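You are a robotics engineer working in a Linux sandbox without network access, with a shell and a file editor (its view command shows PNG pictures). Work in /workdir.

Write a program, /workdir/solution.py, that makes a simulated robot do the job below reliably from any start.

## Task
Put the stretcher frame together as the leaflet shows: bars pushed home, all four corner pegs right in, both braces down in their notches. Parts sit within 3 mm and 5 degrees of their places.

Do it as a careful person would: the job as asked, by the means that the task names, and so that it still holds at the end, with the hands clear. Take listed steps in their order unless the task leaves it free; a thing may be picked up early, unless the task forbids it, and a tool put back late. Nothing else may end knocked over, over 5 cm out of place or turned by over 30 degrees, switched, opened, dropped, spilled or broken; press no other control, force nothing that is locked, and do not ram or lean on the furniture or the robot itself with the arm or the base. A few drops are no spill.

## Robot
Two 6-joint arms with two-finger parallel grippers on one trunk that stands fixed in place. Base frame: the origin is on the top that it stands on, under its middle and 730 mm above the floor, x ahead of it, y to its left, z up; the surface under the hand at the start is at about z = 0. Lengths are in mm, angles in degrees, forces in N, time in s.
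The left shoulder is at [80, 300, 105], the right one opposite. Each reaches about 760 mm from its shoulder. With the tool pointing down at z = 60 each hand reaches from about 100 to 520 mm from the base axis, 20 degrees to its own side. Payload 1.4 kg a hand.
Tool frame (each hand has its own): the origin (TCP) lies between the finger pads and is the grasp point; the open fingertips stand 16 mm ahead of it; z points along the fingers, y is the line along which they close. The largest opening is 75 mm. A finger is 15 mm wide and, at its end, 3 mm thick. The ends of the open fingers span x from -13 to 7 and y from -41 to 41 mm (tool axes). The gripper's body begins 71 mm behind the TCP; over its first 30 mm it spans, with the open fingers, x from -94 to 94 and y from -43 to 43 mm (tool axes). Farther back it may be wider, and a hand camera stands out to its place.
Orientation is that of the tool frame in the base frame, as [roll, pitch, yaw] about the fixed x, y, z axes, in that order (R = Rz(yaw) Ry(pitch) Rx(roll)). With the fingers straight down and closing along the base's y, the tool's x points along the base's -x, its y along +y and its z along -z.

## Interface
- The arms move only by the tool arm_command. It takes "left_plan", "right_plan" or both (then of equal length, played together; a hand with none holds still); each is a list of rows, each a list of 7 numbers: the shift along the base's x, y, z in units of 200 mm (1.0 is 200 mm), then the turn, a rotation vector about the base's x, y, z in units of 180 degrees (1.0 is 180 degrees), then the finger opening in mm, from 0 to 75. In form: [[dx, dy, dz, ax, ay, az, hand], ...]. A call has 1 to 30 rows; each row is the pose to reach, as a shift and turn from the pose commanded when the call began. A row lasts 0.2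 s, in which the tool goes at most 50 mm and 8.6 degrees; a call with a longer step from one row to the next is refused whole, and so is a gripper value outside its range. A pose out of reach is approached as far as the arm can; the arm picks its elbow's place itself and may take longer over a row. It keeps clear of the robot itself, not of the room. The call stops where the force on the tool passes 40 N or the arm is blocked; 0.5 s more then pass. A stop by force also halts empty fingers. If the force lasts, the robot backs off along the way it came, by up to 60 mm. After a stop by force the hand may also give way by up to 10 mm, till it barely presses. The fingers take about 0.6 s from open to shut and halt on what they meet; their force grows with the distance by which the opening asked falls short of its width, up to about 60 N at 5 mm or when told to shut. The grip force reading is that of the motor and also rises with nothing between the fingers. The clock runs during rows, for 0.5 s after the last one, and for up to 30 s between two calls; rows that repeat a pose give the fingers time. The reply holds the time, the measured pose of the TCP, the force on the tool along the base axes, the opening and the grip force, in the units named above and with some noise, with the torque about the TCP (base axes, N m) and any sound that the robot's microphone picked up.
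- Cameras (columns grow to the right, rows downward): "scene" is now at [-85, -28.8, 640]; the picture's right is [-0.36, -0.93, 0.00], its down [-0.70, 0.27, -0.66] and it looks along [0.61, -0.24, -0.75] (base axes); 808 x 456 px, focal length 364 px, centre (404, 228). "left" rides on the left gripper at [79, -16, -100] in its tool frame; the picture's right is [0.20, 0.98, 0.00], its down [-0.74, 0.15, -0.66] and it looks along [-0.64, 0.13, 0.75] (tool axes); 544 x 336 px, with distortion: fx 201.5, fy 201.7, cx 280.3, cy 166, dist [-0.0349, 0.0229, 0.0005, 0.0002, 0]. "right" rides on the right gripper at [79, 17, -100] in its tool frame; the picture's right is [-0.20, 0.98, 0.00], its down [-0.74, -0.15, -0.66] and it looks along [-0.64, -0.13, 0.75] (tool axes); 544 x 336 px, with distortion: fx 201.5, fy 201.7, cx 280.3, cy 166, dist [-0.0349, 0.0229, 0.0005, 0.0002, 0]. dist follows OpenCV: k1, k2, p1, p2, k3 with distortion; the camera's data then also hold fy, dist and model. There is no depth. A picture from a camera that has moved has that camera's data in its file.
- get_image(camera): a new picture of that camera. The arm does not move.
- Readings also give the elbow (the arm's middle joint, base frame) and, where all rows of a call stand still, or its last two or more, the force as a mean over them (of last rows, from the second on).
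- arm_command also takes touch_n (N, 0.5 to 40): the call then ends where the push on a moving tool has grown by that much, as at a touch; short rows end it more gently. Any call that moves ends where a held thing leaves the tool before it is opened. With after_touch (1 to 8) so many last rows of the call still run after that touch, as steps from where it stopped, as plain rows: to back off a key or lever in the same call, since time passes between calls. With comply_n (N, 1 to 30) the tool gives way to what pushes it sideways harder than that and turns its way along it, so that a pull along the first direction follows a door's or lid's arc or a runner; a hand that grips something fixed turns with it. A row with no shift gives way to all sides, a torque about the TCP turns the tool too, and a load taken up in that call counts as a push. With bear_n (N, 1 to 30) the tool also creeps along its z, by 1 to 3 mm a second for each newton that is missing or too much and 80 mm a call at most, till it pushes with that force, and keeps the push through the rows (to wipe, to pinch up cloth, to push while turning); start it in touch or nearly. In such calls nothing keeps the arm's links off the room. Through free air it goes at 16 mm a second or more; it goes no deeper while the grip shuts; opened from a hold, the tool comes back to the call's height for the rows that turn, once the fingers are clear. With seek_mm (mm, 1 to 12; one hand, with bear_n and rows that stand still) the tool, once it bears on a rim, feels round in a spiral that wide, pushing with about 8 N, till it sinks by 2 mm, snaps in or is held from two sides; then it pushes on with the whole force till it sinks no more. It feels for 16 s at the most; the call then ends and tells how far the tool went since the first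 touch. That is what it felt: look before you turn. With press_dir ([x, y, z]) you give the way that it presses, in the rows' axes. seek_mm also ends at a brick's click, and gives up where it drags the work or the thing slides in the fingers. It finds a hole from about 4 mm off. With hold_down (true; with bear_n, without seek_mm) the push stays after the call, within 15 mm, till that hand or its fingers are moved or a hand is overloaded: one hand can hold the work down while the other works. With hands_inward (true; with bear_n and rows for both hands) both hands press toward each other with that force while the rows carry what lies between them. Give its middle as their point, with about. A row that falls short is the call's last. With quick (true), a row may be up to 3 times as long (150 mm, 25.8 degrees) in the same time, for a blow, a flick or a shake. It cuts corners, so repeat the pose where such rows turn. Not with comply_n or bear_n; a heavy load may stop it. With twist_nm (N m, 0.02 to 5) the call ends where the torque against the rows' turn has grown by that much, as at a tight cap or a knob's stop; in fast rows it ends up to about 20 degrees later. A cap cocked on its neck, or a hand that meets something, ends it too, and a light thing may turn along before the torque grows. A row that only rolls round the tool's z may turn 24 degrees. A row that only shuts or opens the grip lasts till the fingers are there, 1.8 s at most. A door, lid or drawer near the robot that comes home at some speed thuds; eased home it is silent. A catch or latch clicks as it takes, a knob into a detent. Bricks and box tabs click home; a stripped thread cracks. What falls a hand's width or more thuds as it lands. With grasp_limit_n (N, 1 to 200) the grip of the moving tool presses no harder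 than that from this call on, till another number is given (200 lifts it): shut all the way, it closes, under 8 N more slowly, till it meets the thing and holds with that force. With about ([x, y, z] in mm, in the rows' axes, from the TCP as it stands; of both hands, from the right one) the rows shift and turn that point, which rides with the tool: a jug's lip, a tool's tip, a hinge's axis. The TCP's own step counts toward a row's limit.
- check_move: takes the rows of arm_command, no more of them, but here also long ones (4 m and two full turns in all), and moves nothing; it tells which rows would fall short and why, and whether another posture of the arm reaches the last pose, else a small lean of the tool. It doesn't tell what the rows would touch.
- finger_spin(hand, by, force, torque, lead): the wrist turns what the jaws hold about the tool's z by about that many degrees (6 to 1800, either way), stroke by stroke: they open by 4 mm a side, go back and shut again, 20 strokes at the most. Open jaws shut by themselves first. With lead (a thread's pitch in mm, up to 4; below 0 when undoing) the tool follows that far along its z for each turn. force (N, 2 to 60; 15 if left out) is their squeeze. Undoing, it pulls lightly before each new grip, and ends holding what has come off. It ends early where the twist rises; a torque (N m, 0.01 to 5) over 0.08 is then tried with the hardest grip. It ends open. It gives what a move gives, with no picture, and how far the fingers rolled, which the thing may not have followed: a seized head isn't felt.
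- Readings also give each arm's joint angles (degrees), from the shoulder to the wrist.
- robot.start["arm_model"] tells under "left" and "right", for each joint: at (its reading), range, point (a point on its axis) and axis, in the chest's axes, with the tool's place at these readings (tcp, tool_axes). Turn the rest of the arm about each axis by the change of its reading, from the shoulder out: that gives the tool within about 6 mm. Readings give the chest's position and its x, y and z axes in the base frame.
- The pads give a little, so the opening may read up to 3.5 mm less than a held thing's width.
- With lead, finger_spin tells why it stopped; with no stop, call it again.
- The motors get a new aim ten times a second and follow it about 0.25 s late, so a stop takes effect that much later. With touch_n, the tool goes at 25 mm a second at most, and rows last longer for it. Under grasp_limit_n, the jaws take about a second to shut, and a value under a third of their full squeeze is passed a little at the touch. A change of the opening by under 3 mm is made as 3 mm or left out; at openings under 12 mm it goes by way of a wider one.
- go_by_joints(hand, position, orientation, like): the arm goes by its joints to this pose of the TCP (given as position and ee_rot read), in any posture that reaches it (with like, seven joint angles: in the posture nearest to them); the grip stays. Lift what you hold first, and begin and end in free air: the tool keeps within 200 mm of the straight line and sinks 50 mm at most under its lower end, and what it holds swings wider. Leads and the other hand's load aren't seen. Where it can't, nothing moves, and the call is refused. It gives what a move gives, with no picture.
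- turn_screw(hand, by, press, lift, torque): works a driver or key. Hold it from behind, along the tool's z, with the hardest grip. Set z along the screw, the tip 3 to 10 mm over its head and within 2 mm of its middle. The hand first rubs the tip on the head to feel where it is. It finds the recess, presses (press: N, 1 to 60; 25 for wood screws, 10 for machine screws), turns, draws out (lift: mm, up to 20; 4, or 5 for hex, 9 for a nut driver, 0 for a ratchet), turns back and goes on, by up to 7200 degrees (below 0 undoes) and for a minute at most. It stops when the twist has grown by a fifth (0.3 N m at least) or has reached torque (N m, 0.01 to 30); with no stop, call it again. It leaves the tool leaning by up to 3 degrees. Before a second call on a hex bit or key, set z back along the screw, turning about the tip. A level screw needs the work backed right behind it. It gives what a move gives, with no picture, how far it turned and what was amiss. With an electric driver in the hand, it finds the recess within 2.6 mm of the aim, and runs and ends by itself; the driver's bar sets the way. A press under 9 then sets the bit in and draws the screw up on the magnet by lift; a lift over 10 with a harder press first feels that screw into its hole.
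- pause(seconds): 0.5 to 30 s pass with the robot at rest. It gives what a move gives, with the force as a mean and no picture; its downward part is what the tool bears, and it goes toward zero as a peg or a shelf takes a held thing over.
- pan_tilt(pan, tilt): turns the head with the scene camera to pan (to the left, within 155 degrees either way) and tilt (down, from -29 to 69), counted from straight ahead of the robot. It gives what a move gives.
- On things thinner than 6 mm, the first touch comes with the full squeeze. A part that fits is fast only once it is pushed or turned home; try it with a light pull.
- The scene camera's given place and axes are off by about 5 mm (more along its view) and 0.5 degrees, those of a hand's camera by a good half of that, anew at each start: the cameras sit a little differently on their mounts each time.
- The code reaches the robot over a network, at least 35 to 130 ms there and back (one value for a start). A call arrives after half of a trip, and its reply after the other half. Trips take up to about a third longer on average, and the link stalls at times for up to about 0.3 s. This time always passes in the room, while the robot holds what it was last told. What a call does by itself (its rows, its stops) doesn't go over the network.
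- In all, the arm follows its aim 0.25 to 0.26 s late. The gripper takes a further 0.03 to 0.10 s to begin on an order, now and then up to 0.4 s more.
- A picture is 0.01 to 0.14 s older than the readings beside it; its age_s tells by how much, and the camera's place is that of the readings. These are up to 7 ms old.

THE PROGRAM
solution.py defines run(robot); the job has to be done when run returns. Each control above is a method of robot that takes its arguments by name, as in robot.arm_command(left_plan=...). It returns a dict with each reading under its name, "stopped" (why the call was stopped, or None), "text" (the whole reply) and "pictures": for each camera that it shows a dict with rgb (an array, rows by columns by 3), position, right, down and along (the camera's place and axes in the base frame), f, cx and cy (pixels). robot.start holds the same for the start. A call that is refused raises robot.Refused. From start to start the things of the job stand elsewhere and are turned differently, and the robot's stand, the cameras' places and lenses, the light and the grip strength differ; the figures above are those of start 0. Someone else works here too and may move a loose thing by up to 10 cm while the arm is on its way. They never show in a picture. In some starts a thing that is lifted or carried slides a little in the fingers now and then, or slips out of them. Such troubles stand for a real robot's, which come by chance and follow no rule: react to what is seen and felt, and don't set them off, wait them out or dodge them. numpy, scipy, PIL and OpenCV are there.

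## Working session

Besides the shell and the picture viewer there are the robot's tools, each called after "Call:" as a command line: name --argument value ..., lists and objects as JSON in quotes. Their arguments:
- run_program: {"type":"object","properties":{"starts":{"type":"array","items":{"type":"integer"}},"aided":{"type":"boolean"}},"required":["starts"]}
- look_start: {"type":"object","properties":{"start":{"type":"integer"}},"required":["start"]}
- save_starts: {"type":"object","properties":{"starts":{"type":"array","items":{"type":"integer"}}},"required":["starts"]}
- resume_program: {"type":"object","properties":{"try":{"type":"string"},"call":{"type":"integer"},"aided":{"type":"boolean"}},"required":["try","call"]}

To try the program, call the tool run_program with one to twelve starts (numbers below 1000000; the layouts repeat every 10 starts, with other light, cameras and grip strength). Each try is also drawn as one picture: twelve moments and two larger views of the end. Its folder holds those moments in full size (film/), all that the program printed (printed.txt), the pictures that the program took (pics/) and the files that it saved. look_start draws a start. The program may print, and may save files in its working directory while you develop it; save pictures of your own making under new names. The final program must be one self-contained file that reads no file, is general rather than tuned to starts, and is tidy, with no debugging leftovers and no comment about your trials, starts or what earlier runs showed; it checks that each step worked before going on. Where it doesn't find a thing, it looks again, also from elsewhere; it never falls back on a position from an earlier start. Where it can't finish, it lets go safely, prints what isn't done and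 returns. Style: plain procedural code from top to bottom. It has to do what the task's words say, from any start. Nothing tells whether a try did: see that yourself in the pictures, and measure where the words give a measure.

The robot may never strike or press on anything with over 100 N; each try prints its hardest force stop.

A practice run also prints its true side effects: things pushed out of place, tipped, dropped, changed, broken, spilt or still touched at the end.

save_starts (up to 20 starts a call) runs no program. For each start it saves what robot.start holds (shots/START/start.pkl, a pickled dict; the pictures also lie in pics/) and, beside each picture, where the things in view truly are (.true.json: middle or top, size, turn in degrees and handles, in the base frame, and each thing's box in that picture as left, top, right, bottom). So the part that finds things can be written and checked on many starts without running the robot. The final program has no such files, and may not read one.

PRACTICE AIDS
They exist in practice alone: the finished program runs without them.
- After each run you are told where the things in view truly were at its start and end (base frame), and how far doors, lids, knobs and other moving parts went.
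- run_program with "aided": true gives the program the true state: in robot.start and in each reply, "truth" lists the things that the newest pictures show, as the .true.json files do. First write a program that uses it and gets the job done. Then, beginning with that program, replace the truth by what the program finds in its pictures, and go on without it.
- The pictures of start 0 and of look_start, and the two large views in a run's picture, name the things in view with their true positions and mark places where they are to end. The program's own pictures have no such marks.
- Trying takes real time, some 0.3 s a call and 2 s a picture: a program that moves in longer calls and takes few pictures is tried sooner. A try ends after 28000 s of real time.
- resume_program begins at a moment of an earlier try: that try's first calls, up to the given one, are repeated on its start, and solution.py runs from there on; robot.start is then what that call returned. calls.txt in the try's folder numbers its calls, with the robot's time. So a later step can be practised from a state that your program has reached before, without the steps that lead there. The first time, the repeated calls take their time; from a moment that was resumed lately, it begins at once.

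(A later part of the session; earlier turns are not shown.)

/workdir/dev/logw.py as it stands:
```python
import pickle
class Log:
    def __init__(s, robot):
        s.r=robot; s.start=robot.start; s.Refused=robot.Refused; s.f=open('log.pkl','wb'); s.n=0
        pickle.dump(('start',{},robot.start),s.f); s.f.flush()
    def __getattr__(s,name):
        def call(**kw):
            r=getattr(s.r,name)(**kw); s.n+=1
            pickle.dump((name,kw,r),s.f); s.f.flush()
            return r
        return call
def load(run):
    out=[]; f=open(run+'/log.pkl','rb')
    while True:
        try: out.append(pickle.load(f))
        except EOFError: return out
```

```bash
cd /workdir && ls -la . src dev runs && cat src/10_geom.py src/20_models.py
```

```text
.:
total 72
drwxr-xr-x  9 agent agent  4096 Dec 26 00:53 .
drwxr-xr-x 22 root  root   4096 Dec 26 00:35 ..
drwxr-xr-x  2 agent agent  4096 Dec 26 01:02 dev
drwxr-xr-x  2 agent agent  4096 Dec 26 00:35 pics
drwxr-xr-x 10 agent agent  4096 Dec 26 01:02 runs
drwxr-xr-x 22 agent agent  4096 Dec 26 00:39 shots
-rw-r--r--  1 agent agent 36283 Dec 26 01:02 solution.py
drwxr-xr-x  2 agent agent  4096 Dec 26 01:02 src
drwxr-xr-x  3 agent agent  4096 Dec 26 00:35 start0
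drwxr-xr-x  2 agent agent  4096 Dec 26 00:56 tmp

dev:
total 76
drwxr-xr-x 2 agent agent 4096 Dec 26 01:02 .
drwxr-xr-x 9 agent agent 4096 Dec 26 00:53 ..
-rw-r--r-- 1 agent agent  418 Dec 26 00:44 crop.py
-rw-r--r-- 1 agent agent 2083 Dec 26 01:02 dbg.py
-rw-r--r-- 1 agent agent 1652 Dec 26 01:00 dv.py
-rw-r--r-- 1 agent agent 2270 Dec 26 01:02 e1.py
-rw-r--r-- 1 agent agent  688 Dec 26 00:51 grid.py
-rw-r--r-- 1 agent agent 1905 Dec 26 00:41 kin.py
-rw-r--r-- 1 agent agent  554 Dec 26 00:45 logw.py
-rw-r--r-- 1 agent agent  531 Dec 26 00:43 mont.py
-rw-r--r-- 1 agent agent  575 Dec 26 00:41 t1.py
-rw-r--r-- 1 agent agent 1103 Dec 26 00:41 t2.py
-rw-r--r-- 1 agent agent 1016 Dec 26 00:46 t3.py
-rw-r--r-- 1 agent agent 1881 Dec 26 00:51 t4.py
-rw-r--r-- 1 agent agent 1015 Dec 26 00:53 t5.py
-rw-r--r-- 1 agent agent 2896 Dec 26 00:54 t6.py
-rw-r--r-- 1 agent agent 3163 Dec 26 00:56 t7.py
-rw-r--r-- 1 agent agent 1150 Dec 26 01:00 t7a.py
-rw-r--r-- 1 agent agent  489 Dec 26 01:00 t8.py

runs:
total 40
drwxr-xr-x 10 agent agent 4096 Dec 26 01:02 .
drwxr-xr-x  9 agent agent 4096 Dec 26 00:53 ..
drwxr-xr-x  3 agent agent 4096 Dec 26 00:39 002_start4
drwxr-xr-x  4 agent agent 4096 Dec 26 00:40 003_start0
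drwxr-xr-x  4 agent agent 4096 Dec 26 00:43 004_start0
drwxr-xr-x  4 agent agent 4096 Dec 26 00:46 005_start4
drwxr-xr-x  4 agent agent 4096 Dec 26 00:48 006_start4
drwxr-xr-x  4 agent agent 4096 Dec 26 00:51 007_start18
drwxr-xr-x  4 agent agent 4096 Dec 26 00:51 007_start4
drwxr-xr-x  5 agent agent 4096 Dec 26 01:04 008_start0

src:
total 52
drwxr-xr-x 2 agent agent  4096 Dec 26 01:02 .
drwxr-xr-x 9 agent agent  4096 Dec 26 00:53 ..
-rw-r--r-- 1 agent agent  1491 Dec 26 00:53 10_geom.py
-rw-r--r-- 1 agent agent  4847 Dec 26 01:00 20_models.py
-rw-r--r-- 1 agent agent 12147 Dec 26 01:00 30_vision.py
-rw-r--r-- 1 agent agent  3027 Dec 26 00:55 35_fingers.py
-rw-r--r-- 1 agent agent  9297 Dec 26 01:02 40_arm.py
-rw-r--r-- 1 agent agent  1121 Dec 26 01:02 50_look.py
import time
from types import SimpleNamespace

import cv2
import numpy as np
from scipy.spatial.transform import Rotation

X, Y, Z = np.eye(3)


# ---------------------------------------------------------------- poses

def pose(position=(0, 0, 0), rotation=np.eye(3)):
    T = np.eye(4)
    T[:3, :3], T[:3, 3] = rotation, position
    return T


def turn(axis, degrees):
    return cv2.Rodrigues(np.radians(degrees) * np.asarray(axis, float))[0]


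def rotvec(R):
    """The rotation vector of R, in degrees."""
    return np.degrees(Rotation.from_matrix(R).as_rotvec())


def inverse(T):
    return pose(-T[:3, :3].T @ T[:3, 3], T[:3, :3].T)


def place_of(T, points):
    return np.asarray(points, float) @ T[:3, :3].T + T[:3, 3]


def nudged(T, step, pivot=None):
    """T shifted by step[:3] (mm) and turned by step[3:] (degrees) about the pivot."""
    pivot = T[:3, 3] if pivot is None else pivot
    R = turn(step[3:], 1)
    return pose(pivot + R @ (T[:3, 3] - pivot) + step[:3], R @ T[:3, :3])


def gap(goal, T):
    """The step that takes T to goal."""
    return np.r_[goal[:3, 3] - T[:3, 3], rotvec(goal[:3, :3] @ T[:3, :3].T)]


def yaw_of(T):
    return np.degrees(np.arctan2(T[1, 0], T[0, 0]))


def wrap(angle, period=360):
    return (angle + period / 2) % period - period / 2


def flat_pose(x, y, z, yaw):
    return pose((x, y, z), turn(Z, yaw))


def norm(v):
    return float(np.linalg.norm(v))


def unit(v):
    return v / np.linalg.norm(v, axis=-1, keepdims=True)


# ---------------------------------------------------------------- the parts' shapes
# A part's own frame: x along it, z up from its underside.

DIM = dict(slot0=7.1, slot1=14.0, slotx=114, notch=12.55, floor=9.5, hole=4.05, thole=3.8, ten0=6.9, ten1=13.5, tip=119.8,
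           tipz=12.1, taper=4.0, chamfer=3.0, sh=84.0, lap=12.6, lapz=4.9, H=20.5, W=17.9, bh=10.3, bw=11.9, sb=119.2, lb=149.5,
           hh=22.5, hw=20.0, hl=100.3, head=7.25, headh=11.5, shank=3.5, L=150.0, hx=132.1, thx=102.05, tw=17.8, BL=440.0, BW=175.0, BH=12.0)

# Rough colours, as [log brightness, log red/blue, log green/red].
WOOD, BRACE, GREY = np.array([.15, .45, -.16]), np.array([-.05, .68, -.29]), np.array([0., 0, 0])
GREEN, BROWN, TABLE = np.array([-.65, -.22, .36]), np.array([-.8, .44, -.28]), np.array([-.1, .66, -.23])
SHADE = np.array([-.65, .05, -.02])


def segment(a, b, spacing=1.0):
    """Points along an edge, as rows of [place, step to the next, number]."""
    a, b = np.array(a, float), np.array(b, float)
    n = max(1, int(norm(b - a) / spacing + .123) - 1)
    t = np.arange(1, n + 1)[:, None] / (n + 1)
    return np.c_[a + t * (b - a), np.tile((b - a) / (n + 1), (n, 1)), np.arange(n) - n // 2]


def circle(x, z, radius, n=32):
    a = np.arange(n) * 2 * np.pi / n
    c, s, zero = radius * np.cos(a), radius * np.sin(a), np.zeros(n)
    return np.c_[x + c, s, z + zero, -s * 2 * np.pi / n, c * 2 * np.pi / n, zero, np.arange(n) * 2]


def extruded(half_outline, half_width, spacing=1.0):
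    """The edges of a part whose side view is this outline and its mirror image."""
    outline = list(half_outline) + [(-x, z) for x, z in reversed(half_outline)]
    edges = []
    for (x0, z0), (x1, z1) in zip(outline, outline[1:] + outline[:1]):
        edges.append(segment((x0, -half_width, z0), (x0, half_width, z0), spacing))
        edges += [segment((x0, y, z0), (x1, y, z1), spacing) for y in (-half_width, half_width)]
    return edges


def shape(colour, edges, slabs=(), holes=(), rods=(), side=None, slot=None):
    """slabs: (x0, x1, half width, z0, z1), mirrored in x, as is the shaded slot; holes: (x, z, radius); rods: (radius, z0, z1)."""
    boxes = np.array([[(a, -y, z0), (b, y, z1)] for x0, x1, y, z0, z1 in slabs
                      for a, b in (((x0, x1), (-x1, -x0)) if x0 else ((-x1, x1),))])
    edges = edges + [circle(*hole) for hole in holes] + [circle(0, z, r) for r, z0, z1 in rods for z in (z0, z1)]
    return SimpleNamespace(colour=colour, side=colour + SHADE if side is None else side, edges=np.vstack(edges),
                           boxes=boxes, holes=holes, rods=rods, slot=slot)


def make_shapes(d):
    d = SimpleNamespace(**d)
    long_edges = extruded([(d.L, 0), (d.L, d.slot0), (d.slotx, d.slot0), (d.slotx, d.slot1), (d.L, d.slot1), (d.L, d.H),
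                           (d.notch, d.H), (d.notch, d.floor)], d.W)
    short_edges = extruded([(d.sh, 0), (d.sh, d.H), (d.notch, d.H), (d.notch, d.floor)], d.W)
    for s in (-1, 1):
        short_edges += [segment((s * d.tip, -d.tw + d.chamfer, z), (s * d.tip, d.tw - d.chamfer, z)) for z in (d.tipz, d.H - d.tipz)]
        for z in (d.ten0, d.ten1):
            short_edges.append(segment((s * d.sh, -d.tw, z), (s * d.sh, d.tw, z)))
            short_edges += [segment((s * d.sh, y, z), (s * (d.tip - d.taper), y, z)) for y in (-d.tw, d.tw)]
    return {
        "board": shape(GREY, extruded([(d.BL, 0), (d.BL, d.BH)], d.BW, 2), [(0, d.BL, d.BW, 0, d.BH)], side=TABLE + SHADE),
        "long bar": shape(WOOD, long_edges, [(0, d.L, d.W, 0, d.slot0), (0, d.slotx, d.W, d.slot0, d.floor), (d.notch, d.slotx, d.W, d.floor, d.slot1),
                                             (d.notch, d.L, d.W, d.slot1, d.H)], [(-d.hx, d.H, d.hole), (d.hx, d.H, d.hole)],
                          slot=(d.slotx - .1, d.L - .01, d.W - .01, d.slot0 - .01, d.slot1 + .01)),
        "short bar": shape(WOOD, short_edges, [(0, d.sh, d.W, 0, d.floor), (d.notch, d.sh, d.W, d.floor, d.H), (d.sh, d.tip - d.taper, d.tw, d.ten0, d.ten1),
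                                               (d.sh, d.tip, d.tw - d.chamfer, d.H - d.tipz, d.tipz)],
                           [(-d.thx, d.ten1, d.thole), (d.thx, d.ten1, d.thole)]),
        "short brace": shape(BRACE, extruded([(d.sb, 0), (d.sb, d.bh), (d.lap, d.bh), (d.lap, d.lapz)], d.bw),
                             [(0, d.sb, d.bw, 0, d.lapz), (d.lap, d.sb, d.bw, d.lapz, d.bh)]),
        "long brace": shape(BRACE, extruded([(d.lap, d.lapz), (d.lap, 0), (d.lb, 0), (d.lb, d.bh)], d.bw),
                            [(d.lap, d.lb, d.bw, 0, d.lapz), (0, d.lb, d.bw, d.lapz, d.bh)]),
        "holder": shape(GREEN, extruded([(d.hl, 0), (d.hl, d.hh)], d.hw), [(0, d.hl, d.hw, 0, d.hh)]),
        "peg": shape(BROWN, [], rods=[(d.head, 0, d.headh), (d.shank, -19, 0)], side=BROWN + SHADE),
    }


SHAPES = make_shapes(DIM)
```

```bash
cd /workdir && cat src/30_vision.py src/35_fingers.py
```

```text
# ---------------------------------------------------------------- fitting the shapes to a picture

COLOUR_SPREAD = np.array([.45, .1, .07])
GAMMA = 1.5


def camera_pose(picture):
    axes = np.c_[picture["right"], picture["down"], picture["along"]]
    return pose(picture["position"], Rotation.from_matrix(axes).as_matrix())


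def make_view(picture, camera):
    rgb = picture["rgb"].astype(np.float32)
    r, g, b = np.log(np.moveaxis(rgb, 2, 0) + 8)
    return SimpleNamespace(rgb=rgb, light=(rgb / 255) ** GAMMA, tone=np.dstack([(r + g + b) / 3, r - b, g - r]), camera=camera, hidden=np.zeros(r.shape, np.uint8),
                           f=np.array([picture["f"], picture.get("fy", picture["f"])]), centre=np.array([picture["cx"], picture["cy"]]),
                           dist=np.array(picture.get("dist", np.zeros(5)), float))


def project(view, points):
    """Pixels of points that are given in the camera's frame."""
    x, y = (points[:, :2] / np.maximum(points[:, 2:], 1)).T
    k1, k2, p1, p2, k3 = view.dist
    r2 = np.minimum(x * x + y * y, 6)
    k = 1 + r2 * (k1 + r2 * (k2 + r2 * k3))
    return view.centre + view.f * np.c_[x * k + 2 * p1 * x * y + p2 * (r2 + 2 * x * x), y * k + 2 * p2 * x * y + p1 * (r2 + 2 * y * y)]


def pixels_of(view, points):
    return project(view, place_of(inverse(view.camera), points))


def in_sight(view, pixels, border=2):
    h, w = view.hidden.shape
    u, v = np.round(np.clip(pixels, -1e4, 1e4)).astype(int).T
    inside = (u >= border) & (u < w - border) & (v >= border) & (v < h - border)
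    return inside & (view.hidden[v.clip(0, h - 1), u.clip(0, w - 1)] == 0)


def cast(parts, origin, rays):
    """How far each ray goes (in ray lengths), and the colour that it should meet there."""
    depth = np.where(rays[:, 2] < -1e-6, -origin[2] / np.minimum(rays[:, 2], -1e-6), 1e9)
    colour = np.tile(TABLE, (len(rays), 1))
    for part in parts:
        form, back = SHAPES[part.kind], inverse(part.pose)
        o, d = place_of(back, origin), rays @ back[:3, :3].T + 1e-12
        up = part.pose[2, :3]
        for low, high in form.boxes:
            a, b = (low - o) / d, (high - o) / d
            enter = np.minimum(a, b)
            t = enter.max(1)
            hit = np.flatnonzero((t < np.maximum(a, b).min(1)) & (t > 0) & (t < depth))
            depth[hit] = t[hit]
            colour[hit] = np.where(np.abs(up[enter[hit].argmax(1)])[:, None] > .7, form.colour, form.side)
            p = o + t[hit, None] * d[hit]
            for x, z, radius in form.holes:
                colour[hit[(np.hypot(p[:, 0] - x, p[:, 1]) < radius) & (np.abs(p[:, 2] - z) < .01)]] = form.colour + 2 * SHADE
            if form.slot:
                x0, x1, y, z0, z1 = form.slot
                colour[hit[((np.abs(p) > (x0, -1, z0)) & (np.abs(p) < (x1, y, z1))).all(1)]] = form.colour + 2 * SHADE
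        for radius, z0, z1 in form.rods:
            a, b = (d[:, :2] ** 2).sum(1), d[:, :2] @ o[:2]
            root = np.sqrt(np.maximum(b * b - a * (o[:2] @ o[:2] - radius ** 2), 0))
            ends = (np.array([[z0], [z1]]) - o[2]) / d[:, 2]
            t = np.maximum((-b - root) / a, ends.min(0))
            hit = np.flatnonzero((t < np.minimum((-b + root) / a, ends.max(0))) & (t > 0) & (t < depth))
            depth[hit] = t[hit]
            colour[hit] = np.where((t == ends.min(0))[hit, None], form.colour, form.side)
    return depth, colour


def outline_of(part, eye):
    """A part's edge points in its own frame; a rod's flanks depend on where it is seen from."""
    form = SHAPES[part.kind]
    flank = unit(np.cross(Z, place_of(inverse(part.pose), eye)) + 1e-9)
    return np.vstack([form.edges] + [segment(s * r * flank + z0 * Z, s * r * flank + z1 * Z)
                                     for r, z0, z1 in form.rods for s in (-1, 1)])


def thin_out(view, points, steps, numbers, spacing):
    """Of edge points in the camera's frame, those in sight about `spacing` pixels apart; with their pixels and normals."""
    pixels = project(view, points)
    along = project(view, points + steps) - pixels
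    length = np.linalg.norm(along, axis=1) + 1e-6
    every = 2 ** np.round(np.log2(spacing / length)).clip(0, 6)
    keep = np.flatnonzero((points[:, 2] > 20) & (numbers % every == 0) & in_sight(view, pixels))
    return keep, pixels[keep], along[keep, ::-1] * (1, -1) / length[keep, None]


def edge_samples(view, parts, spacing, outlines_only):
    """The edge points that should show in the picture, and the change of colour to expect across each."""
    eye, back = view.camera[:3, 3], inverse(view.camera)
    rows = [outline_of(part, eye) for part in parts]
    owner = np.concatenate([np.full(len(r), i) for i, r in enumerate(rows)])
    points = np.vstack([place_of(back @ part.pose, r[:, :3]) for part, r in zip(parts, rows)])
    steps = np.vstack([r[:, 3:6] @ (back @ part.pose)[:3, :3].T for part, r in zip(parts, rows)])
    numbers = np.concatenate([r[:, 6] for r in rows])
    keep, pixels, normals = thin_out(view, points, steps, numbers, spacing)
    points, owner = points[keep], owner[keep]
    across = np.c_[normals / view.f, np.zeros(len(keep))]
    rays = np.vstack([points / points[:, 2:] + k * across for k in (0, -.6, .6, -2.2, 2.2)])
    depth, colour = cast(parts, eye, rays @ view.camera[:3, :3].T)
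    colour = colour.reshape(5, -1, 3)
    change = (colour[2] - colour[1]) / COLOUR_SPREAD
    usable = (depth[:len(keep)] > points[:, 2] - 1) & (np.linalg.norm(change, axis=1) > .8)
    lone = (colour[1] == colour[3]).all(1) & (colour[2] == colour[4]).all(1)
    usable &= (place_of(view.camera, points)[:, 0] < parts[0].pose[0, 3] + 150) | (owner > 0)
    if outlines_only:
        change = (colour[4] - colour[3]) / COLOUR_SPREAD
        usable &= np.linalg.norm(change[:, 1:], axis=1) > 2.5
        change[:, 0] = 0
    else:
        usable &= lone | (np.linalg.norm(change[:, 1:], axis=1) > 2.5)
    change = change[usable]
    return SimpleNamespace(points=points[usable], owner=owner[usable], pixels=pixels[usable], normals=normals[usable],
                           weight=np.where(lone, 1, .15)[usable], probe=change / COLOUR_SPREAD / (change ** 2).sum(1, keepdims=True))


def profiles(image, samples, offsets):
    """The picture's values along each sample's normal, smoothed along the edge."""
    line = samples.pixels[:, None] + offsets[None, :, None] * samples.normals[:, None]
    along = (samples.normals[:, ::-1] * (1, -1))[:, None]
    return sum(cv2.remap(image, (line + k * along).astype(np.float32), None, cv2.INTER_LINEAR, borderMode=cv2.BORDER_REPLICATE)
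               for k in (-1, 0, 1)) / 3


def edge_candidates(view, samples, reach, count):
    """Up to `count` offsets (pixels) along each normal at which the expected edge may lie, and how well each matches."""
    step, rows = .5, np.arange(len(samples.pixels))[:, None]
    offsets = np.arange(-reach - 3, reach + 3.1, step)
    tone = np.einsum("nkc,nc->nk", profiles(view.tone, samples, offsets), samples.probe)
    rise = tone[:, 6:] - tone[:, :-6]
    middle = offsets[3:-3]
    free = in_sight(view, (samples.pixels[:, None] + middle[None, :, None] * samples.normals[:, None]).reshape(-1, 2))
    peaks = np.where((rise >= np.roll(rise, 1, 1)) & (rise > np.roll(rise, -1, 1)) & free.reshape(rise.shape), rise, 0)[:, 3:-3]
    best = np.argsort(-peaks, axis=1)[:, :count]
    match = np.clip((peaks[rows, best] - .12) / .35, 0, 1)
    rgb = profiles(view.light, samples, offsets)
    slope = rgb[:, 2:] - rgb[:, :-2]
    at = best + 6
    way = rgb[rows, at + 4] - rgb[rows, at - 4]
    near = at[..., None] + np.arange(-4, 5)
    steep = np.einsum("nckd,ncd->nck", slope[rows[..., None], near - 1], way)
    steep = np.maximum(steep - .4 * steep[..., 2:-2].max(2, keepdims=True), 0) * np.hanning(13)[2:-2] + 1e-12
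    return (steep * offsets[near]).sum(2) / steep.sum(2), match


def pixel_motion(view, samples, pivots):
    """How far each sample moves along its normal per mm and per degree of a motion about its pivot."""
    p, n = samples.points, samples.normals * view.f
    pull = np.c_[n, -(n * p[:, :2]).sum(1) / p[:, 2]] / p[:, 2:] @ view.camera[:3, :3].T
    return np.c_[pull, np.radians(np.cross(place_of(view.camera, p) - pivots, pull))]


def settle(motion, offsets, match, weight, information, pull, step, widths, noise):
    """The step that draws the samples to their candidates, as the window about each narrows."""
    for width in widths:
        likeness = match * np.exp(-.5 * ((offsets - (motion @ step)[:, None]) / width) ** 2)
        total = likeness.sum(1) + 1e-9
        w = weight * total / (total + .25) / max(noise, width) ** 2
        normal = information + motion.T @ (motion * w[:, None])
        step = np.linalg.solve(normal, pull + motion.T @ (w * (likeness * offsets).sum(1) / total))
    return step, normal


def agreement(motion, offsets, match, steps, width):
    shifts = (steps @ motion.T).astype(np.float32)
    return (match * np.maximum(1 - ((offsets - shifts[..., None]) / (2 * width)) ** 2, 0)).max(-1)


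def fit(view, parts, camera_spread, pivot, wide=True):
    """Moves the camera and the parts, each within its spread, till their edges lie on the picture's.

    A part with `held` set rides with the camera. Leaves in each part how many edge points were in sight and what share matched."""
    n, random = len(parts), np.random.default_rng(0)
    prior = np.zeros((6 * n + 6, 6 * n + 6))
    for i, spread in enumerate([part.spread for part in parts] + [camera_spread]):
        prior[6 * i:6 * i + 6, 6 * i:6 * i + 6] = np.linalg.inv(spread)
    moved = np.zeros(6 * n + 6)
    normal = prior
    for part in parts:
        part.seen, part.share = 0, 0.
    for spacing, reach, widths in [(12, 36, (4, 3, 2, 2))][:wide] + [(7, 9, (4, 3, 2.5, 2, 1.5, 1)), (4, 3, (1.5, 1, .8, .6, .6))]:
        samples = edge_samples(view, parts, spacing, reach > 20)
        if len(samples.owner) < 10:
            break
        offsets, match = edge_candidates(view, samples, reach, 4 if reach > 20 else 2)
        motion = np.zeros((len(offsets), n + 1, 6))
        centres = np.array([part.pose[:3, 3] for part in parts])
        motion[np.arange(len(offsets)), samples.owner] = pixel_motion(view, samples, centres[samples.owner])
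        loose = np.array([not part.held for part in parts])[samples.owner]
        motion[:, n] = -pixel_motion(view, samples, pivot) * loose[:, None]
        motion = motion.reshape(len(offsets), -1)
        starts = [np.zeros(6 * n + 6)]
        if reach > 20:
            tries = random.multivariate_normal(np.zeros(len(prior)), np.linalg.inv(prior), 600, method="cholesky")
            tries *= random.uniform(.2, 1.2, (600, 1))
            starts += list(tries[np.argsort(-agreement(motion, offsets, match, tries, 4).sum(1))[:7]])
        results = [settle(motion, offsets, match, samples.weight if reach < 20 else 1, prior, -prior @ moved, s, widths, .7) for s in starts]
        step, normal = max(results, key=lambda r: agreement(motion, offsets, match, r[0], 1.5).sum() - .5 * r[0] @ prior @ r[0])
        moved += step
        for i, part in enumerate(parts):
            part.pose = nudged(part.pose, step[6 * i:6 * i + 6])
            if part.held:
                part.pose = nudged(part.pose, step[-6:], pivot)
        view.camera = nudged(view.camera, step[-6:], pivot)
        good = agreement(motion, offsets, match, step, .6) > .3
        for i, part in enumerate(parts):
            weight = samples.weight * (samples.owner == i)
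            part.seen, part.share = weight.sum(), weight @ good / max(weight.sum(), 1)
        view.debug = (samples, offsets, match, motion, step, good)
    spread = np.linalg.inv(normal)
    for i, part in enumerate(parts):
        part.spread = spread[6 * i:6 * i + 6, 6 * i:6 * i + 6]
    return spread[-6:, -6:]


def spread_of(*sigmas):
    return np.diag(np.square(np.maximum(sigmas, 1e-3)))


def lying(mm, degrees):
    return spread_of(mm, mm, .05, .02, .02, degrees)


def new_part(name, kind, where, spread):
    return SimpleNamespace(name=name, kind=kind, pose=where, spread=spread, held=False, seen=0, share=0.)


# ---------------------------------------------------------------- the fingers in their own camera's picture
# Points of a finger: x and z of the tool frame, y outward from its pad.

FINGER = np.array([(6.6, 24.6, -52), (7.2, 7.3, -11.7), (6.6, 2.8, 15.7), (6.6, .1, 15.7), (-5.5, -.35, 14.3), (-59.2, 2.8, -45)])
FINGER_ROOT = np.array([(7, 26, -52), (7, 24, -71), (7, 2, -71), (-59, 2, -71), (-59, 24, -71)])
GRIPPER_BODY = np.array([(x, y, z) for x, z in ((6, -63), (6, -110), (-60, -66), (-60, -110)) for y in (-45, 45)], float)


def finger_points(points, side, opening):
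    return (points + (0, opening / 2, 0)) * (1, side, 1)


def hide_gripper(view, mount, opening, margin=5):
    """Marks the pixels that the gripper covers."""
    blocks = [finger_points(p, side, opening) for side in (-1, 1) for p in (FINGER[1:], np.vstack([FINGER[:2], FINGER[-1:], FINGER_ROOT]))]
    for block in blocks + [GRIPPER_BODY]:
        corners = project(view, place_of(inverse(mount), block))
        cv2.fillConvexPoly(view.hidden, cv2.convexHull(np.round(corners * 8).astype(np.int32)), 1, shift=3)
    view.hidden = cv2.dilate(view.hidden, np.ones((margin, margin)))


def finger_samples(view, opening):
    """Points of the fingers' outline, where the picture should go from dark to light."""
    back, rows, inner = inverse(view.camera), [], []
    for side in (-1, 1):
        corners = finger_points(FINGER, side, opening)
        pad_shows = side * view.camera[1, 3] < opening / 2 - 3
        for i in (0, 1, 2, 3, 4) if pad_shows else (0, 1, 2):
            rows.append(segment(corners[i], corners[i + 1], .5))
            inner.append(np.tile(finger_points(np.array([0, 3, -10.]), side, opening), (len(rows[-1]), 1)))
    rows, inner = np.vstack(rows), np.vstack(inner)
    points = place_of(back, rows[:, :3])
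    keep, pixels, normals = thin_out(view, points, rows[:, 3:6] @ back[:3, :3].T, rows[:, 6], 2)
    normals *= np.sign(((pixels - pixels_of(view, inner[keep])) * normals).sum(1, keepdims=True))
    keep, pixels, normals = (a[pixels[:, 1] < view.centre[1] + 75] for a in (keep, pixels, normals))
    return SimpleNamespace(points=points[keep], pixels=pixels, normals=normals, probe=np.tile([1.2, 0, 0], (len(keep), 1)))


def fit_mount(picture, mount, opening):
    """Where the camera truly sits on the gripper, and the share of the fingers' outline that bears this out."""
    view, moved = make_view(picture, mount), np.zeros(6)
    prior = np.linalg.inv(spread_of(3, 3, 3, .35, .35, .35))
    for reach, widths in ((16, (10, 7, 5, 3, 2)), (5, (2, 1.5, 1)), (3, (1, .7, .7))):
        samples = finger_samples(view, opening)
        offsets, match = edge_candidates(view, samples, reach, 2)
        motion = -pixel_motion(view, samples, view.camera[:3, 3])
        step, _ = settle(motion, offsets, match, 1, prior, -prior @ moved, np.zeros(6), widths, .7)
        view.camera = nudged(view.camera, step)
        moved += step
    return view.camera, (agreement(motion, offsets, match, step, .6) > .3).mean()
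```

```bash
cd /workdir && cat src/40_arm.py src/50_look.py dev/dbg.py dev/e1.py dev/dv.py
```

```text
# ---------------------------------------------------------------- the arms
# "Read" poses are those of the motors; "true" poses are those that the hand's camera shows.

JOINTS = [0, 1, 3, 4, 5, 6]
STIFFNESS = np.radians([80, 80, 80, 10, 10, 10]) * 1000  # N mm per degree
DOWN = np.diag([-1., 1, -1])


class Trouble(Exception):
    """A step went wrong."""


def read_pose(reply, hand):
    return pose(reply[hand + "_position"], Rotation.from_euler("xyz", reply[hand + "_ee_rot"], degrees=True).as_matrix())


def new_arm(robot, hand):
    start = robot.start
    model, chest = start["arm_model"][hand], np.round(start["chest position"]) * Z
    pick = lambda key: np.array(model[key], float)[JOINTS]
    arm = SimpleNamespace(robot=robot, hand=hand, zero=pick("at"), limits=pick("range"), points=pick("point") + chest, axes=unit(pick("axis")),
                          tool=pose(model["tcp"] + chest, Rotation.from_matrix(np.transpose(model["tool_axes"])).as_matrix()),
                          lag=np.outer((1, -1), (.55, 1.15, 1., .85, .75, .8)), way=np.zeros(6), sightings=[], learned=None, load=None,
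                          grip=75., mount=inverse(read_pose(start, hand)) @ camera_pose(start["pictures"][hand]))
    take_reading(arm, start)
    arm.aim = arm.q.copy()
    return arm


def forward(arm, q):
    """The tool's pose at these joint angles, and its motion (mm, degrees) per degree of each joint."""
    R, t, points, axes = np.eye(3), np.zeros(3), np.zeros((6, 3)), np.zeros((6, 3))
    for i in range(6):
        points[i], axes[i] = R @ arm.points[i] + t, R @ arm.axes[i]
        R = R @ turn(arm.axes[i], q[i] - arm.zero[i])
        t = points[i] - R @ arm.points[i]
    T = pose(t, R) @ arm.tool
    return T, np.vstack([np.radians(np.cross(axes, T[:3, 3] - points)).T, axes.T])


def joints_for(arm, goal, q=None):
    """The joint angles for a read pose, or None if it is beyond the arm's length."""
    if q is None:
        bearing = np.degrees(np.arctan2(*(goal[:2, 3] - arm.points[0, :2])[::-1])) * arm.axes[0, 2]
        q = np.array([bearing, 25, 85, 60, 90, 0])
        q[5] = yaw_of(inverse(forward(arm, q)[0]) @ goal) * np.sign(arm.axes[5] @ arm.tool[:3, 2])
    scale = np.array([1, 1, 1, 4, 4, 4])
    for _ in range(25):
        T, J = forward(arm, q)
        miss, J = gap(goal, T) * scale, J * scale[:, None]
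        if norm(miss) < .01:
            return q
        step = np.linalg.solve(J.T @ J + .001 * np.eye(6), J.T @ miss)
        q = q + step * min(1, 20 / np.abs(step).max())
    return None


def leeway(arm, q):
    """Degrees left to the nearest joint stop or to a stretched elbow."""
    return -1 if q is None else min((q - arm.limits[:, 0]).min(), (arm.limits[:, 1] - q).min(), q[2] - 22)


def take_reading(arm, reply):
    arm.read = read_pose(reply, arm.hand)
    angles = np.array(reply[arm.hand + "_joint angles"])[JOINTS]
    q = joints_for(arm, arm.read, angles)
    arm.q = angles if q is None else q
    arm.opening, arm.force = reply[arm.hand + "_opening"], np.array(reply[arm.hand + "_ft_force"])
    arm.reply = reply


# The difference between true and read poses is learned from the pictures, as a Gaussian process over postures and time.

def error_terms(arm, q):
    T, J = forward(arm, q)
    base = np.eye(6)
    base[:3, 3:] = np.radians(np.cross(np.eye(3), T[:3, 3] - arm.points[0])).T
    return np.c_[J * 1.5, base * (6, 6, 3, 1, 1, 1), np.kron(np.eye(2), T[:3, :3]) * (1, 1, 1, .4, .4, .4)], J


def error_covariance(a, b):
    """a, b: (joint angles, count of the sighting, fixed terms, Jacobians), each an array over sightings."""
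    apart = (((a[0][:, None] - b[0][None]) * (1, 1, 1, 1, 1, .4)) ** 2).sum(2)
    drift = .5 ** 2 * np.exp(-apart / 5000) + .17 ** 2 * np.exp(-np.sqrt(apart) / 20 - np.abs(a[1][:, None] - b[1][None]) / 2)
    rows = lambda terms: terms.reshape(6 * len(terms), -1)
    return rows(a[2]) @ rows(b[2]).T + np.kron(drift, np.ones((6, 6))) * (rows(a[3]) @ rows(b[3]).T)


def learn_error(arm, true, spread):
    count = arm.sightings[-1][1] + 1 if arm.sightings else 0
    arm.sightings = arm.sightings[-69:] + [(arm.q, count, *error_terms(arm, arm.q), gap(true, arm.read), spread)]
    columns = [np.array(c) for c in zip(*arm.sightings)]
    covariance = error_covariance(columns, columns)
    for i, noise in enumerate(columns[5]):
        covariance[6 * i:6 * i + 6, 6 * i:6 * i + 6] += noise + spread_of(.1, .1, .1, .04, .04, .04)
    arm.learned = columns, np.linalg.solve(covariance, columns[4].ravel())


def error_at(arm, q):
    if arm.learned is None:
        return np.zeros(6)
    columns, weights = arm.learned
    here = [np.array([c]) for c in (q, columns[1][-1], *error_terms(arm, q))]
    return error_covariance(here, columns) @ weights


def true_pose(arm):
    return nudged(arm.read, error_at(arm, arm.q))


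def joints_for_true(arm, goal, q=None):
    for _ in range(2):
        rough = joints_for(arm, goal, q) if q is None else q
        q = None if rough is None else joints_for(arm, nudged(goal, -error_at(arm, rough)), rough)
        if q is None:
            return None
    return q


def send(arm, aims, rest=3):
    """Plays these joint aims, one a row, and holds the last for `rest` rows more."""
    rows, last = [], arm.aim
    for aim in aims:
        aim = np.clip(aim, arm.limits[:, 0] + .3, arm.limits[:, 1] - .3)
        step = gap(forward(arm, aim)[0], forward(arm, last)[0])
        count = int(max(norm(step[:3]) / 42, norm(step[3:]) / 7.5)) + 1
        rows += list(np.linspace(last, aim, count + 1)[1:])
        last = aim
    rows += [last] * rest
    for first in range(0, len(rows), 30):
        origin = forward(arm, arm.aim)[0]
        plan = [[*(gap(forward(arm, q)[0], origin) / (200, 200, 200, 180, 180, 180)).tolist(), arm.grip] for q in rows[first:first + 30]]
        reply = arm.robot.arm_command(**{arm.hand + "_plan": plan})
        arm.aim = rows[first:first + 30][-1]
        take_reading(arm, reply)
        if reply["stopped"]:
            arm.aim = arm.q.copy()
            raise Trouble(f"the {arm.hand} arm stopped: {reply['stopped']}")


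def lag_for(arm, way):
    return np.where(way > 0, arm.lag[0], np.where(way < 0, arm.lag[1], arm.aim - arm.q))


def follow(arm, path, free=True, rest=4):
    """Takes the joints along the path, aiming ahead of each by as much as its friction holds it back."""
    aims, turning_point, begin = [], arm.q.copy(), arm.q.copy()
    way = np.zeros(6)
    for q in path:
        goes = np.abs(q - turning_point) > np.where((q - turning_point) * way > 0, 0, .06)
        way = np.where(goes, np.sign(q - turning_point), way)
        turning_point = np.where(goes, q, turning_point)
        aims.append(turning_point + lag_for(arm, way))
    last_leg = path[-1] - (path[-6] if len(path) > 5 else begin)
    send(arm, aims, rest)
    arm.way = np.where(way != 0, way, arm.way)
    if free:
        for j in np.flatnonzero((last_leg * way > .5) & (np.abs(arm.q - path[-1]) < 1)):
            arm.lag[int(way[j] < 0), j] += .3 * (path[-1][j] - arm.q[j])


def trim(arm, q, mm=.6, degrees=.4, rounds=5):
    """Works the joints through their friction till the tool is this near to where the angles q would put it."""
    goal = forward(arm, q)[0]
    scale = np.repeat((1 / mm, 1 / degrees), 3)
    for _ in range(rounds):
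        miss = gap(goal, arm.read)
        if norm(miss[:3]) < mm and norm(miss[3:]) < degrees:
            return True
        J, miss = forward(arm, arm.q)[1] * scale[:, None], miss * scale
        best, step = np.inf, None
        for chosen in range(1, 64):
            used = (chosen >> np.arange(6)) & 1
            trial = np.linalg.solve((J * used).T @ (J * used) + .01 * np.eye(6), (J * used).T @ miss)
            unsure = np.array([.08, .13, .13, .08, .06, .08]) * used * np.where(trial * arm.way > 0, 1, 1.6)
            cost = ((miss - J @ trial) ** 2).sum() + ((J * unsure) ** 2).sum()
            if cost < best:
                best, step = cost, trial
        way = np.sign(step) * (np.abs(step) > .01)
        aim = np.where(way * arm.way >= 0, arm.aim + step, arm.q + step + .85 * lag_for(arm, way))
        arm.way = np.where(way != 0, way, arm.way)
        send(arm, [(arm.aim + aim) / 2, aim], 3)
    return False


def between(a, b, mm, degrees):
    step = gap(b, a)
    count = int(max(norm(step[:3]) / mm, norm(step[3:]) / degrees)) + 1
    return [nudged(a, step * (i + 1) / count) for i in range(count)]


def glide(arm, *goals, pace=8, free=True, rest=4):
    """Takes the tool in straight lines through these true poses, `pace` mm a row."""
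    path, last, q = [], arm.read, arm.q
    for goal in goals:
        end = joints_for_true(arm, goal, q)
        if leeway(arm, end) < 0:
            raise Trouble(f"the {arm.hand} arm can't reach {goal[:3, 3].round()}")
        for T in between(last, forward(arm, end)[0], pace, pace / 3):
            q = joints_for(arm, T, q)
            if q is None:
                raise Trouble(f"the {arm.hand} arm has no straight way to {goal[:3, 3].round()}")
            path.append(q)
        last = T
    follow(arm, path, free, rest)
    return q


def set_grip(arm, opening):
    arm.grip = float(opening)
    send(arm, [], 5)


def lifted(T, mm):
    return nudged(T, np.r_[0, 0, mm, 0, 0, 0])


# ---------------------------------------------------------------- looking with a hand's camera

def picture_of(robot, camera):
    return robot.get_image(camera=camera)["pictures"][camera]


def look(arm, parts, doubt=None):
    """Fits the parts to a new picture of this hand's camera, and so learns where the hand truly is."""
    tool = true_pose(arm)
    view = make_view(picture_of(arm.robot, arm.hand), tool @ arm.mount)
    hide_gripper(view, arm.mount, arm.opening)
    for part in parts[1:]:
        if part is arm.load:
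            part.pose, part.spread = tool @ arm.in_hand, spread_of(.7, .7, .7, .7, .7, .7)
        else:
            part.spread = part.spread + (lying(*doubt[part.name]) if doubt and part.name in doubt else lying(.25, .1))
    known = len(arm.sightings) > 2
    spread = fit(view, parts, spread_of(3, 3, 3, 1.2, 1.2, 1.2) if known else spread_of(7, 7, 6, 3, 3, 3), tool[:3, 3])
    seen = view.camera @ inverse(arm.mount)
    learn_error(arm, seen, spread)
    if arm.load:
        arm.in_hand = inverse(seen) @ arm.load.pose
    DEBUG(arm, view, parts, gap(seen, tool))
    return view


import pickle, os
np.set_printoptions(precision=1,suppress=True,linewidth=220)
class Log:
    def __init__(s, robot):
        s.r=robot; s.start=robot.start; s.Refused=robot.Refused; s.f=open('log.pkl','wb'); Log.n=0
        pickle.dump(('start',{},robot.start),s.f); s.f.flush()
    def __getattr__(s,name):
        def call(**kw):
            r=getattr(s.r,name)(**kw); Log.n+=1
            pickle.dump((name,kw,r),s.f); s.f.flush()
            if 'truth' in r: Log.truth=r['truth']
            return r
        return call
def overlay(view,s=2):
    im=cv2.resize(view.rgb.astype(np.uint8)[:,:,::-1],None,fx=s,fy=s,interpolation=cv2.INTER_CUBIC)
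    if hasattr(view,'debug'):
        samples,offsets,match,motion,step,good=view.debug
        px=samples.pixels+samples.normals*(motion@step)[:,None]
        for p,g,w in zip(px,good,samples.weight):
            cv2.circle(im,tuple(np.round(((p+.5)*s-.5)*8).astype(int)),7,((0,200,0) if w>.5 else (200,200,0)) if g else (0,0,255),-1,cv2.LINE_AA,3)
    return im
def DEBUG(arm,view,parts,d):
    os.makedirs('ov',exist_ok=True)
    cv2.imwrite(f'ov/{Log.n:04d}.jpg',overlay(view))
    print(f'  [{Log.n}] look',arm.hand[0] if arm else 's',d,' '.join(f'{p.name}:{p.seen:.0f}/{p.share:.1f}' for p in parts if p.seen>12))
def xyy(T): return np.r_[T[:3,3],yaw_of(T)]
def truth_parts(things):
    P=[]
    for t,name in zip([t for t in things if t['name'] not in('leaflet','tape measure')],['A','B','S1','S2','sb','lb','p0','p1','p2','p3','x','x']):
        c=t['centre']; n=t['name']; y=t['yaw']
        k={'long stretcher bar':'long bar','short stretcher bar':'short bar','short cross brace':'short brace','long cross brace':'long brace','corner peg':'peg','peg holder':'holder','work board':'board'}.get(n)
        if k in('short bar','holder'): y+=90
        z={'board':0,'peg':34.5}.get(k,12)
        P.append(new_part(k if name=='x' else name,k,flat_pose(c[0],c[1],z,wrap(y,180) if abs(wrap(y,180))<60 else 90+wrap(y-90,180)),lying(.001,.001) if k=='board' else lying(.6,.4)))
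    P.sort(key=lambda p:p.kind!='board')
    return P

def grasp_pose(along, tilt, tips, flip=0):
    R = turn(Z, flip) @ turn(Y, -tilt) @ DOWN
    low = min((R @ p)[2] for p in ((6.6, 0, 15.7), (-5.5, 0, 15)))
    return pose((along, 0, tips - low), R)

def run(robot):
    robot=Log(robot)
    parts=truth_parts(robot.start['truth'] if isinstance(robot.start['truth'],list) else robot.start['truth']['things']); P={p.name:p for p in parts}
    arm=new_arm(robot,'right')
    arm.mount,s=fit_mount(robot.start['pictures']['right'],arm.mount,75); print(s)
    T=lifted(arm.read,10)
    take_reading(arm,robot.go_by_joints(hand='right',position=T[:3,3].tolist(),orientation=Rotation.from_matrix(T[:3,:3]).as_euler('xyz',degrees=True).tolist()))
    arm.aim=joints_for(arm,T,arm.q)
    def go(T,pace=8,tr=True,**k):
        q=glide(arm,T,pace=pace,**k); e=gap(forward(arm,q)[0],arm.read); n=Log.n
        if tr: trim(arm,q)
        print('go',T[:3,3],e,'->',gap(forward(arm,q)[0],arm.read),Log.n-n)
    go(pose((330,-300,110),DOWN),25); look(arm,parts)
    S=P['S2']; A=P['A']; G=grasp_pose(-45,0,4)
    go(lifted(S.pose@G,60),25); look(arm,parts)
    go(lifted(S.pose@G,25)); look(arm,parts)
    go(S.pose@G); look(arm,parts); print(gap(S.pose@G,true_pose(arm)))
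    set_grip(arm,0); look(arm,parts,{'S2':(1,1)}); print(arm.opening,gap(S.pose@G,true_pose(arm)))
    arm.load=S; S.held=True; arm.in_hand=inverse(true_pose(arm))@S.pose
    go(lifted(true_pose(arm),12)); look(arm,parts); print(gap(inverse(arm.in_hand),G))
    def slot(d,z,out=1): return A.pose@flat_pose(132+out,-102-d,z,-90)
    def rel(): 
        g=gap(inverse(slot(0,0,0))@S.pose,np.eye(4)); print('   rel',g,'A',xyy(A.pose),'F',arm.force,arm.aim-arm.q,[k for k in arm.reply if 'sound' in k or 'hear' in k])
    for z in (12,4):
        go(slot(42,z)@inverse(arm.in_hand)); look(arm,parts); rel()
    go(slot(42,1)@inverse(arm.in_hand)); look(arm,parts); rel()
    for d in (40,35,30,25,20,15,10,5,0,-3):
        go(slot(d,0)@inverse(arm.in_hand),2,False,free=False); look(arm,parts,{'A':(2,1)}); rel()
    set_grip(arm,60); arm.load=None; S.held=False
    S.pose=flat_pose(*S.pose[:2,3],12,yaw_of(S.pose)); S.spread=lying(1,1)
    go(lifted(true_pose(arm),40)); look(arm,parts,{'A':(2,1)}); rel()
    go(pose((270,-190,70),DOWN)); look(arm,parts); rel()
import sys,glob,json,pickle
sys.path.insert(0,'/workdir/dev')
from logw import load
for f in sorted(glob.glob('/workdir/src/[0-9]*.py')): exec(compile(open(f).read(),f,'exec'))
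np.set_printoptions(precision=2,suppress=True,linewidth=220)
def truth_parts(things,spread=None):
    P=[]
    for t in things:
        c=t['centre']; n=t['name']; y=t['yaw']; sp=lying(.5,.4) if spread is None else spread.copy()
        k={'long stretcher bar':'long bar','short stretcher bar':'short bar','short cross brace':'short brace','long cross brace':'long brace','corner peg':'peg','peg holder':'holder','work board':'board'}.get(n)
        if k is None: continue
        if k in('short bar','holder'): y+=90
        z={'board':0,'peg':34.5}.get(k,12)
        P.append(new_part(k+str(len(P)),k,flat_pose(c[0],c[1],z,y),lying(.001,.001) if k=='board' else sp))
    P.sort(key=lambda p:p.kind!='board')
    return P
def tool(r,h): return pose(r[h+'_position'],Rotation.from_euler('xyz',r[h+'_ee_rot'],degrees=True).as_matrix())
def overlay(view,s=3,extra=None):
    im=cv2.resize(view.rgb.astype(np.uint8)[:,:,::-1],None,fx=s,fy=s,interpolation=cv2.INTER_CUBIC)
    m=cv2.resize(view.hidden,None,fx=s,fy=s,interpolation=cv2.INTER_NEAREST)>0
    im[m]=im[m]//2+np.array([60,0,40],np.uint8)
    if hasattr(view,'debug'):
        samples,offsets,match,motion,step,good=view.debug
        px=samples.pixels+samples.normals*(motion@step)[:,None]
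        for p,g,w in zip(px,good,samples.weight):
            cv2.circle(im,tuple(np.round(((p+.5)*s-.5)*8).astype(int)),8 if s<3 else 11,((0,200,0) if w>.5 else (200,200,0)) if g else (0,0,255),-1,cv2.LINE_AA,3)
    return im
```

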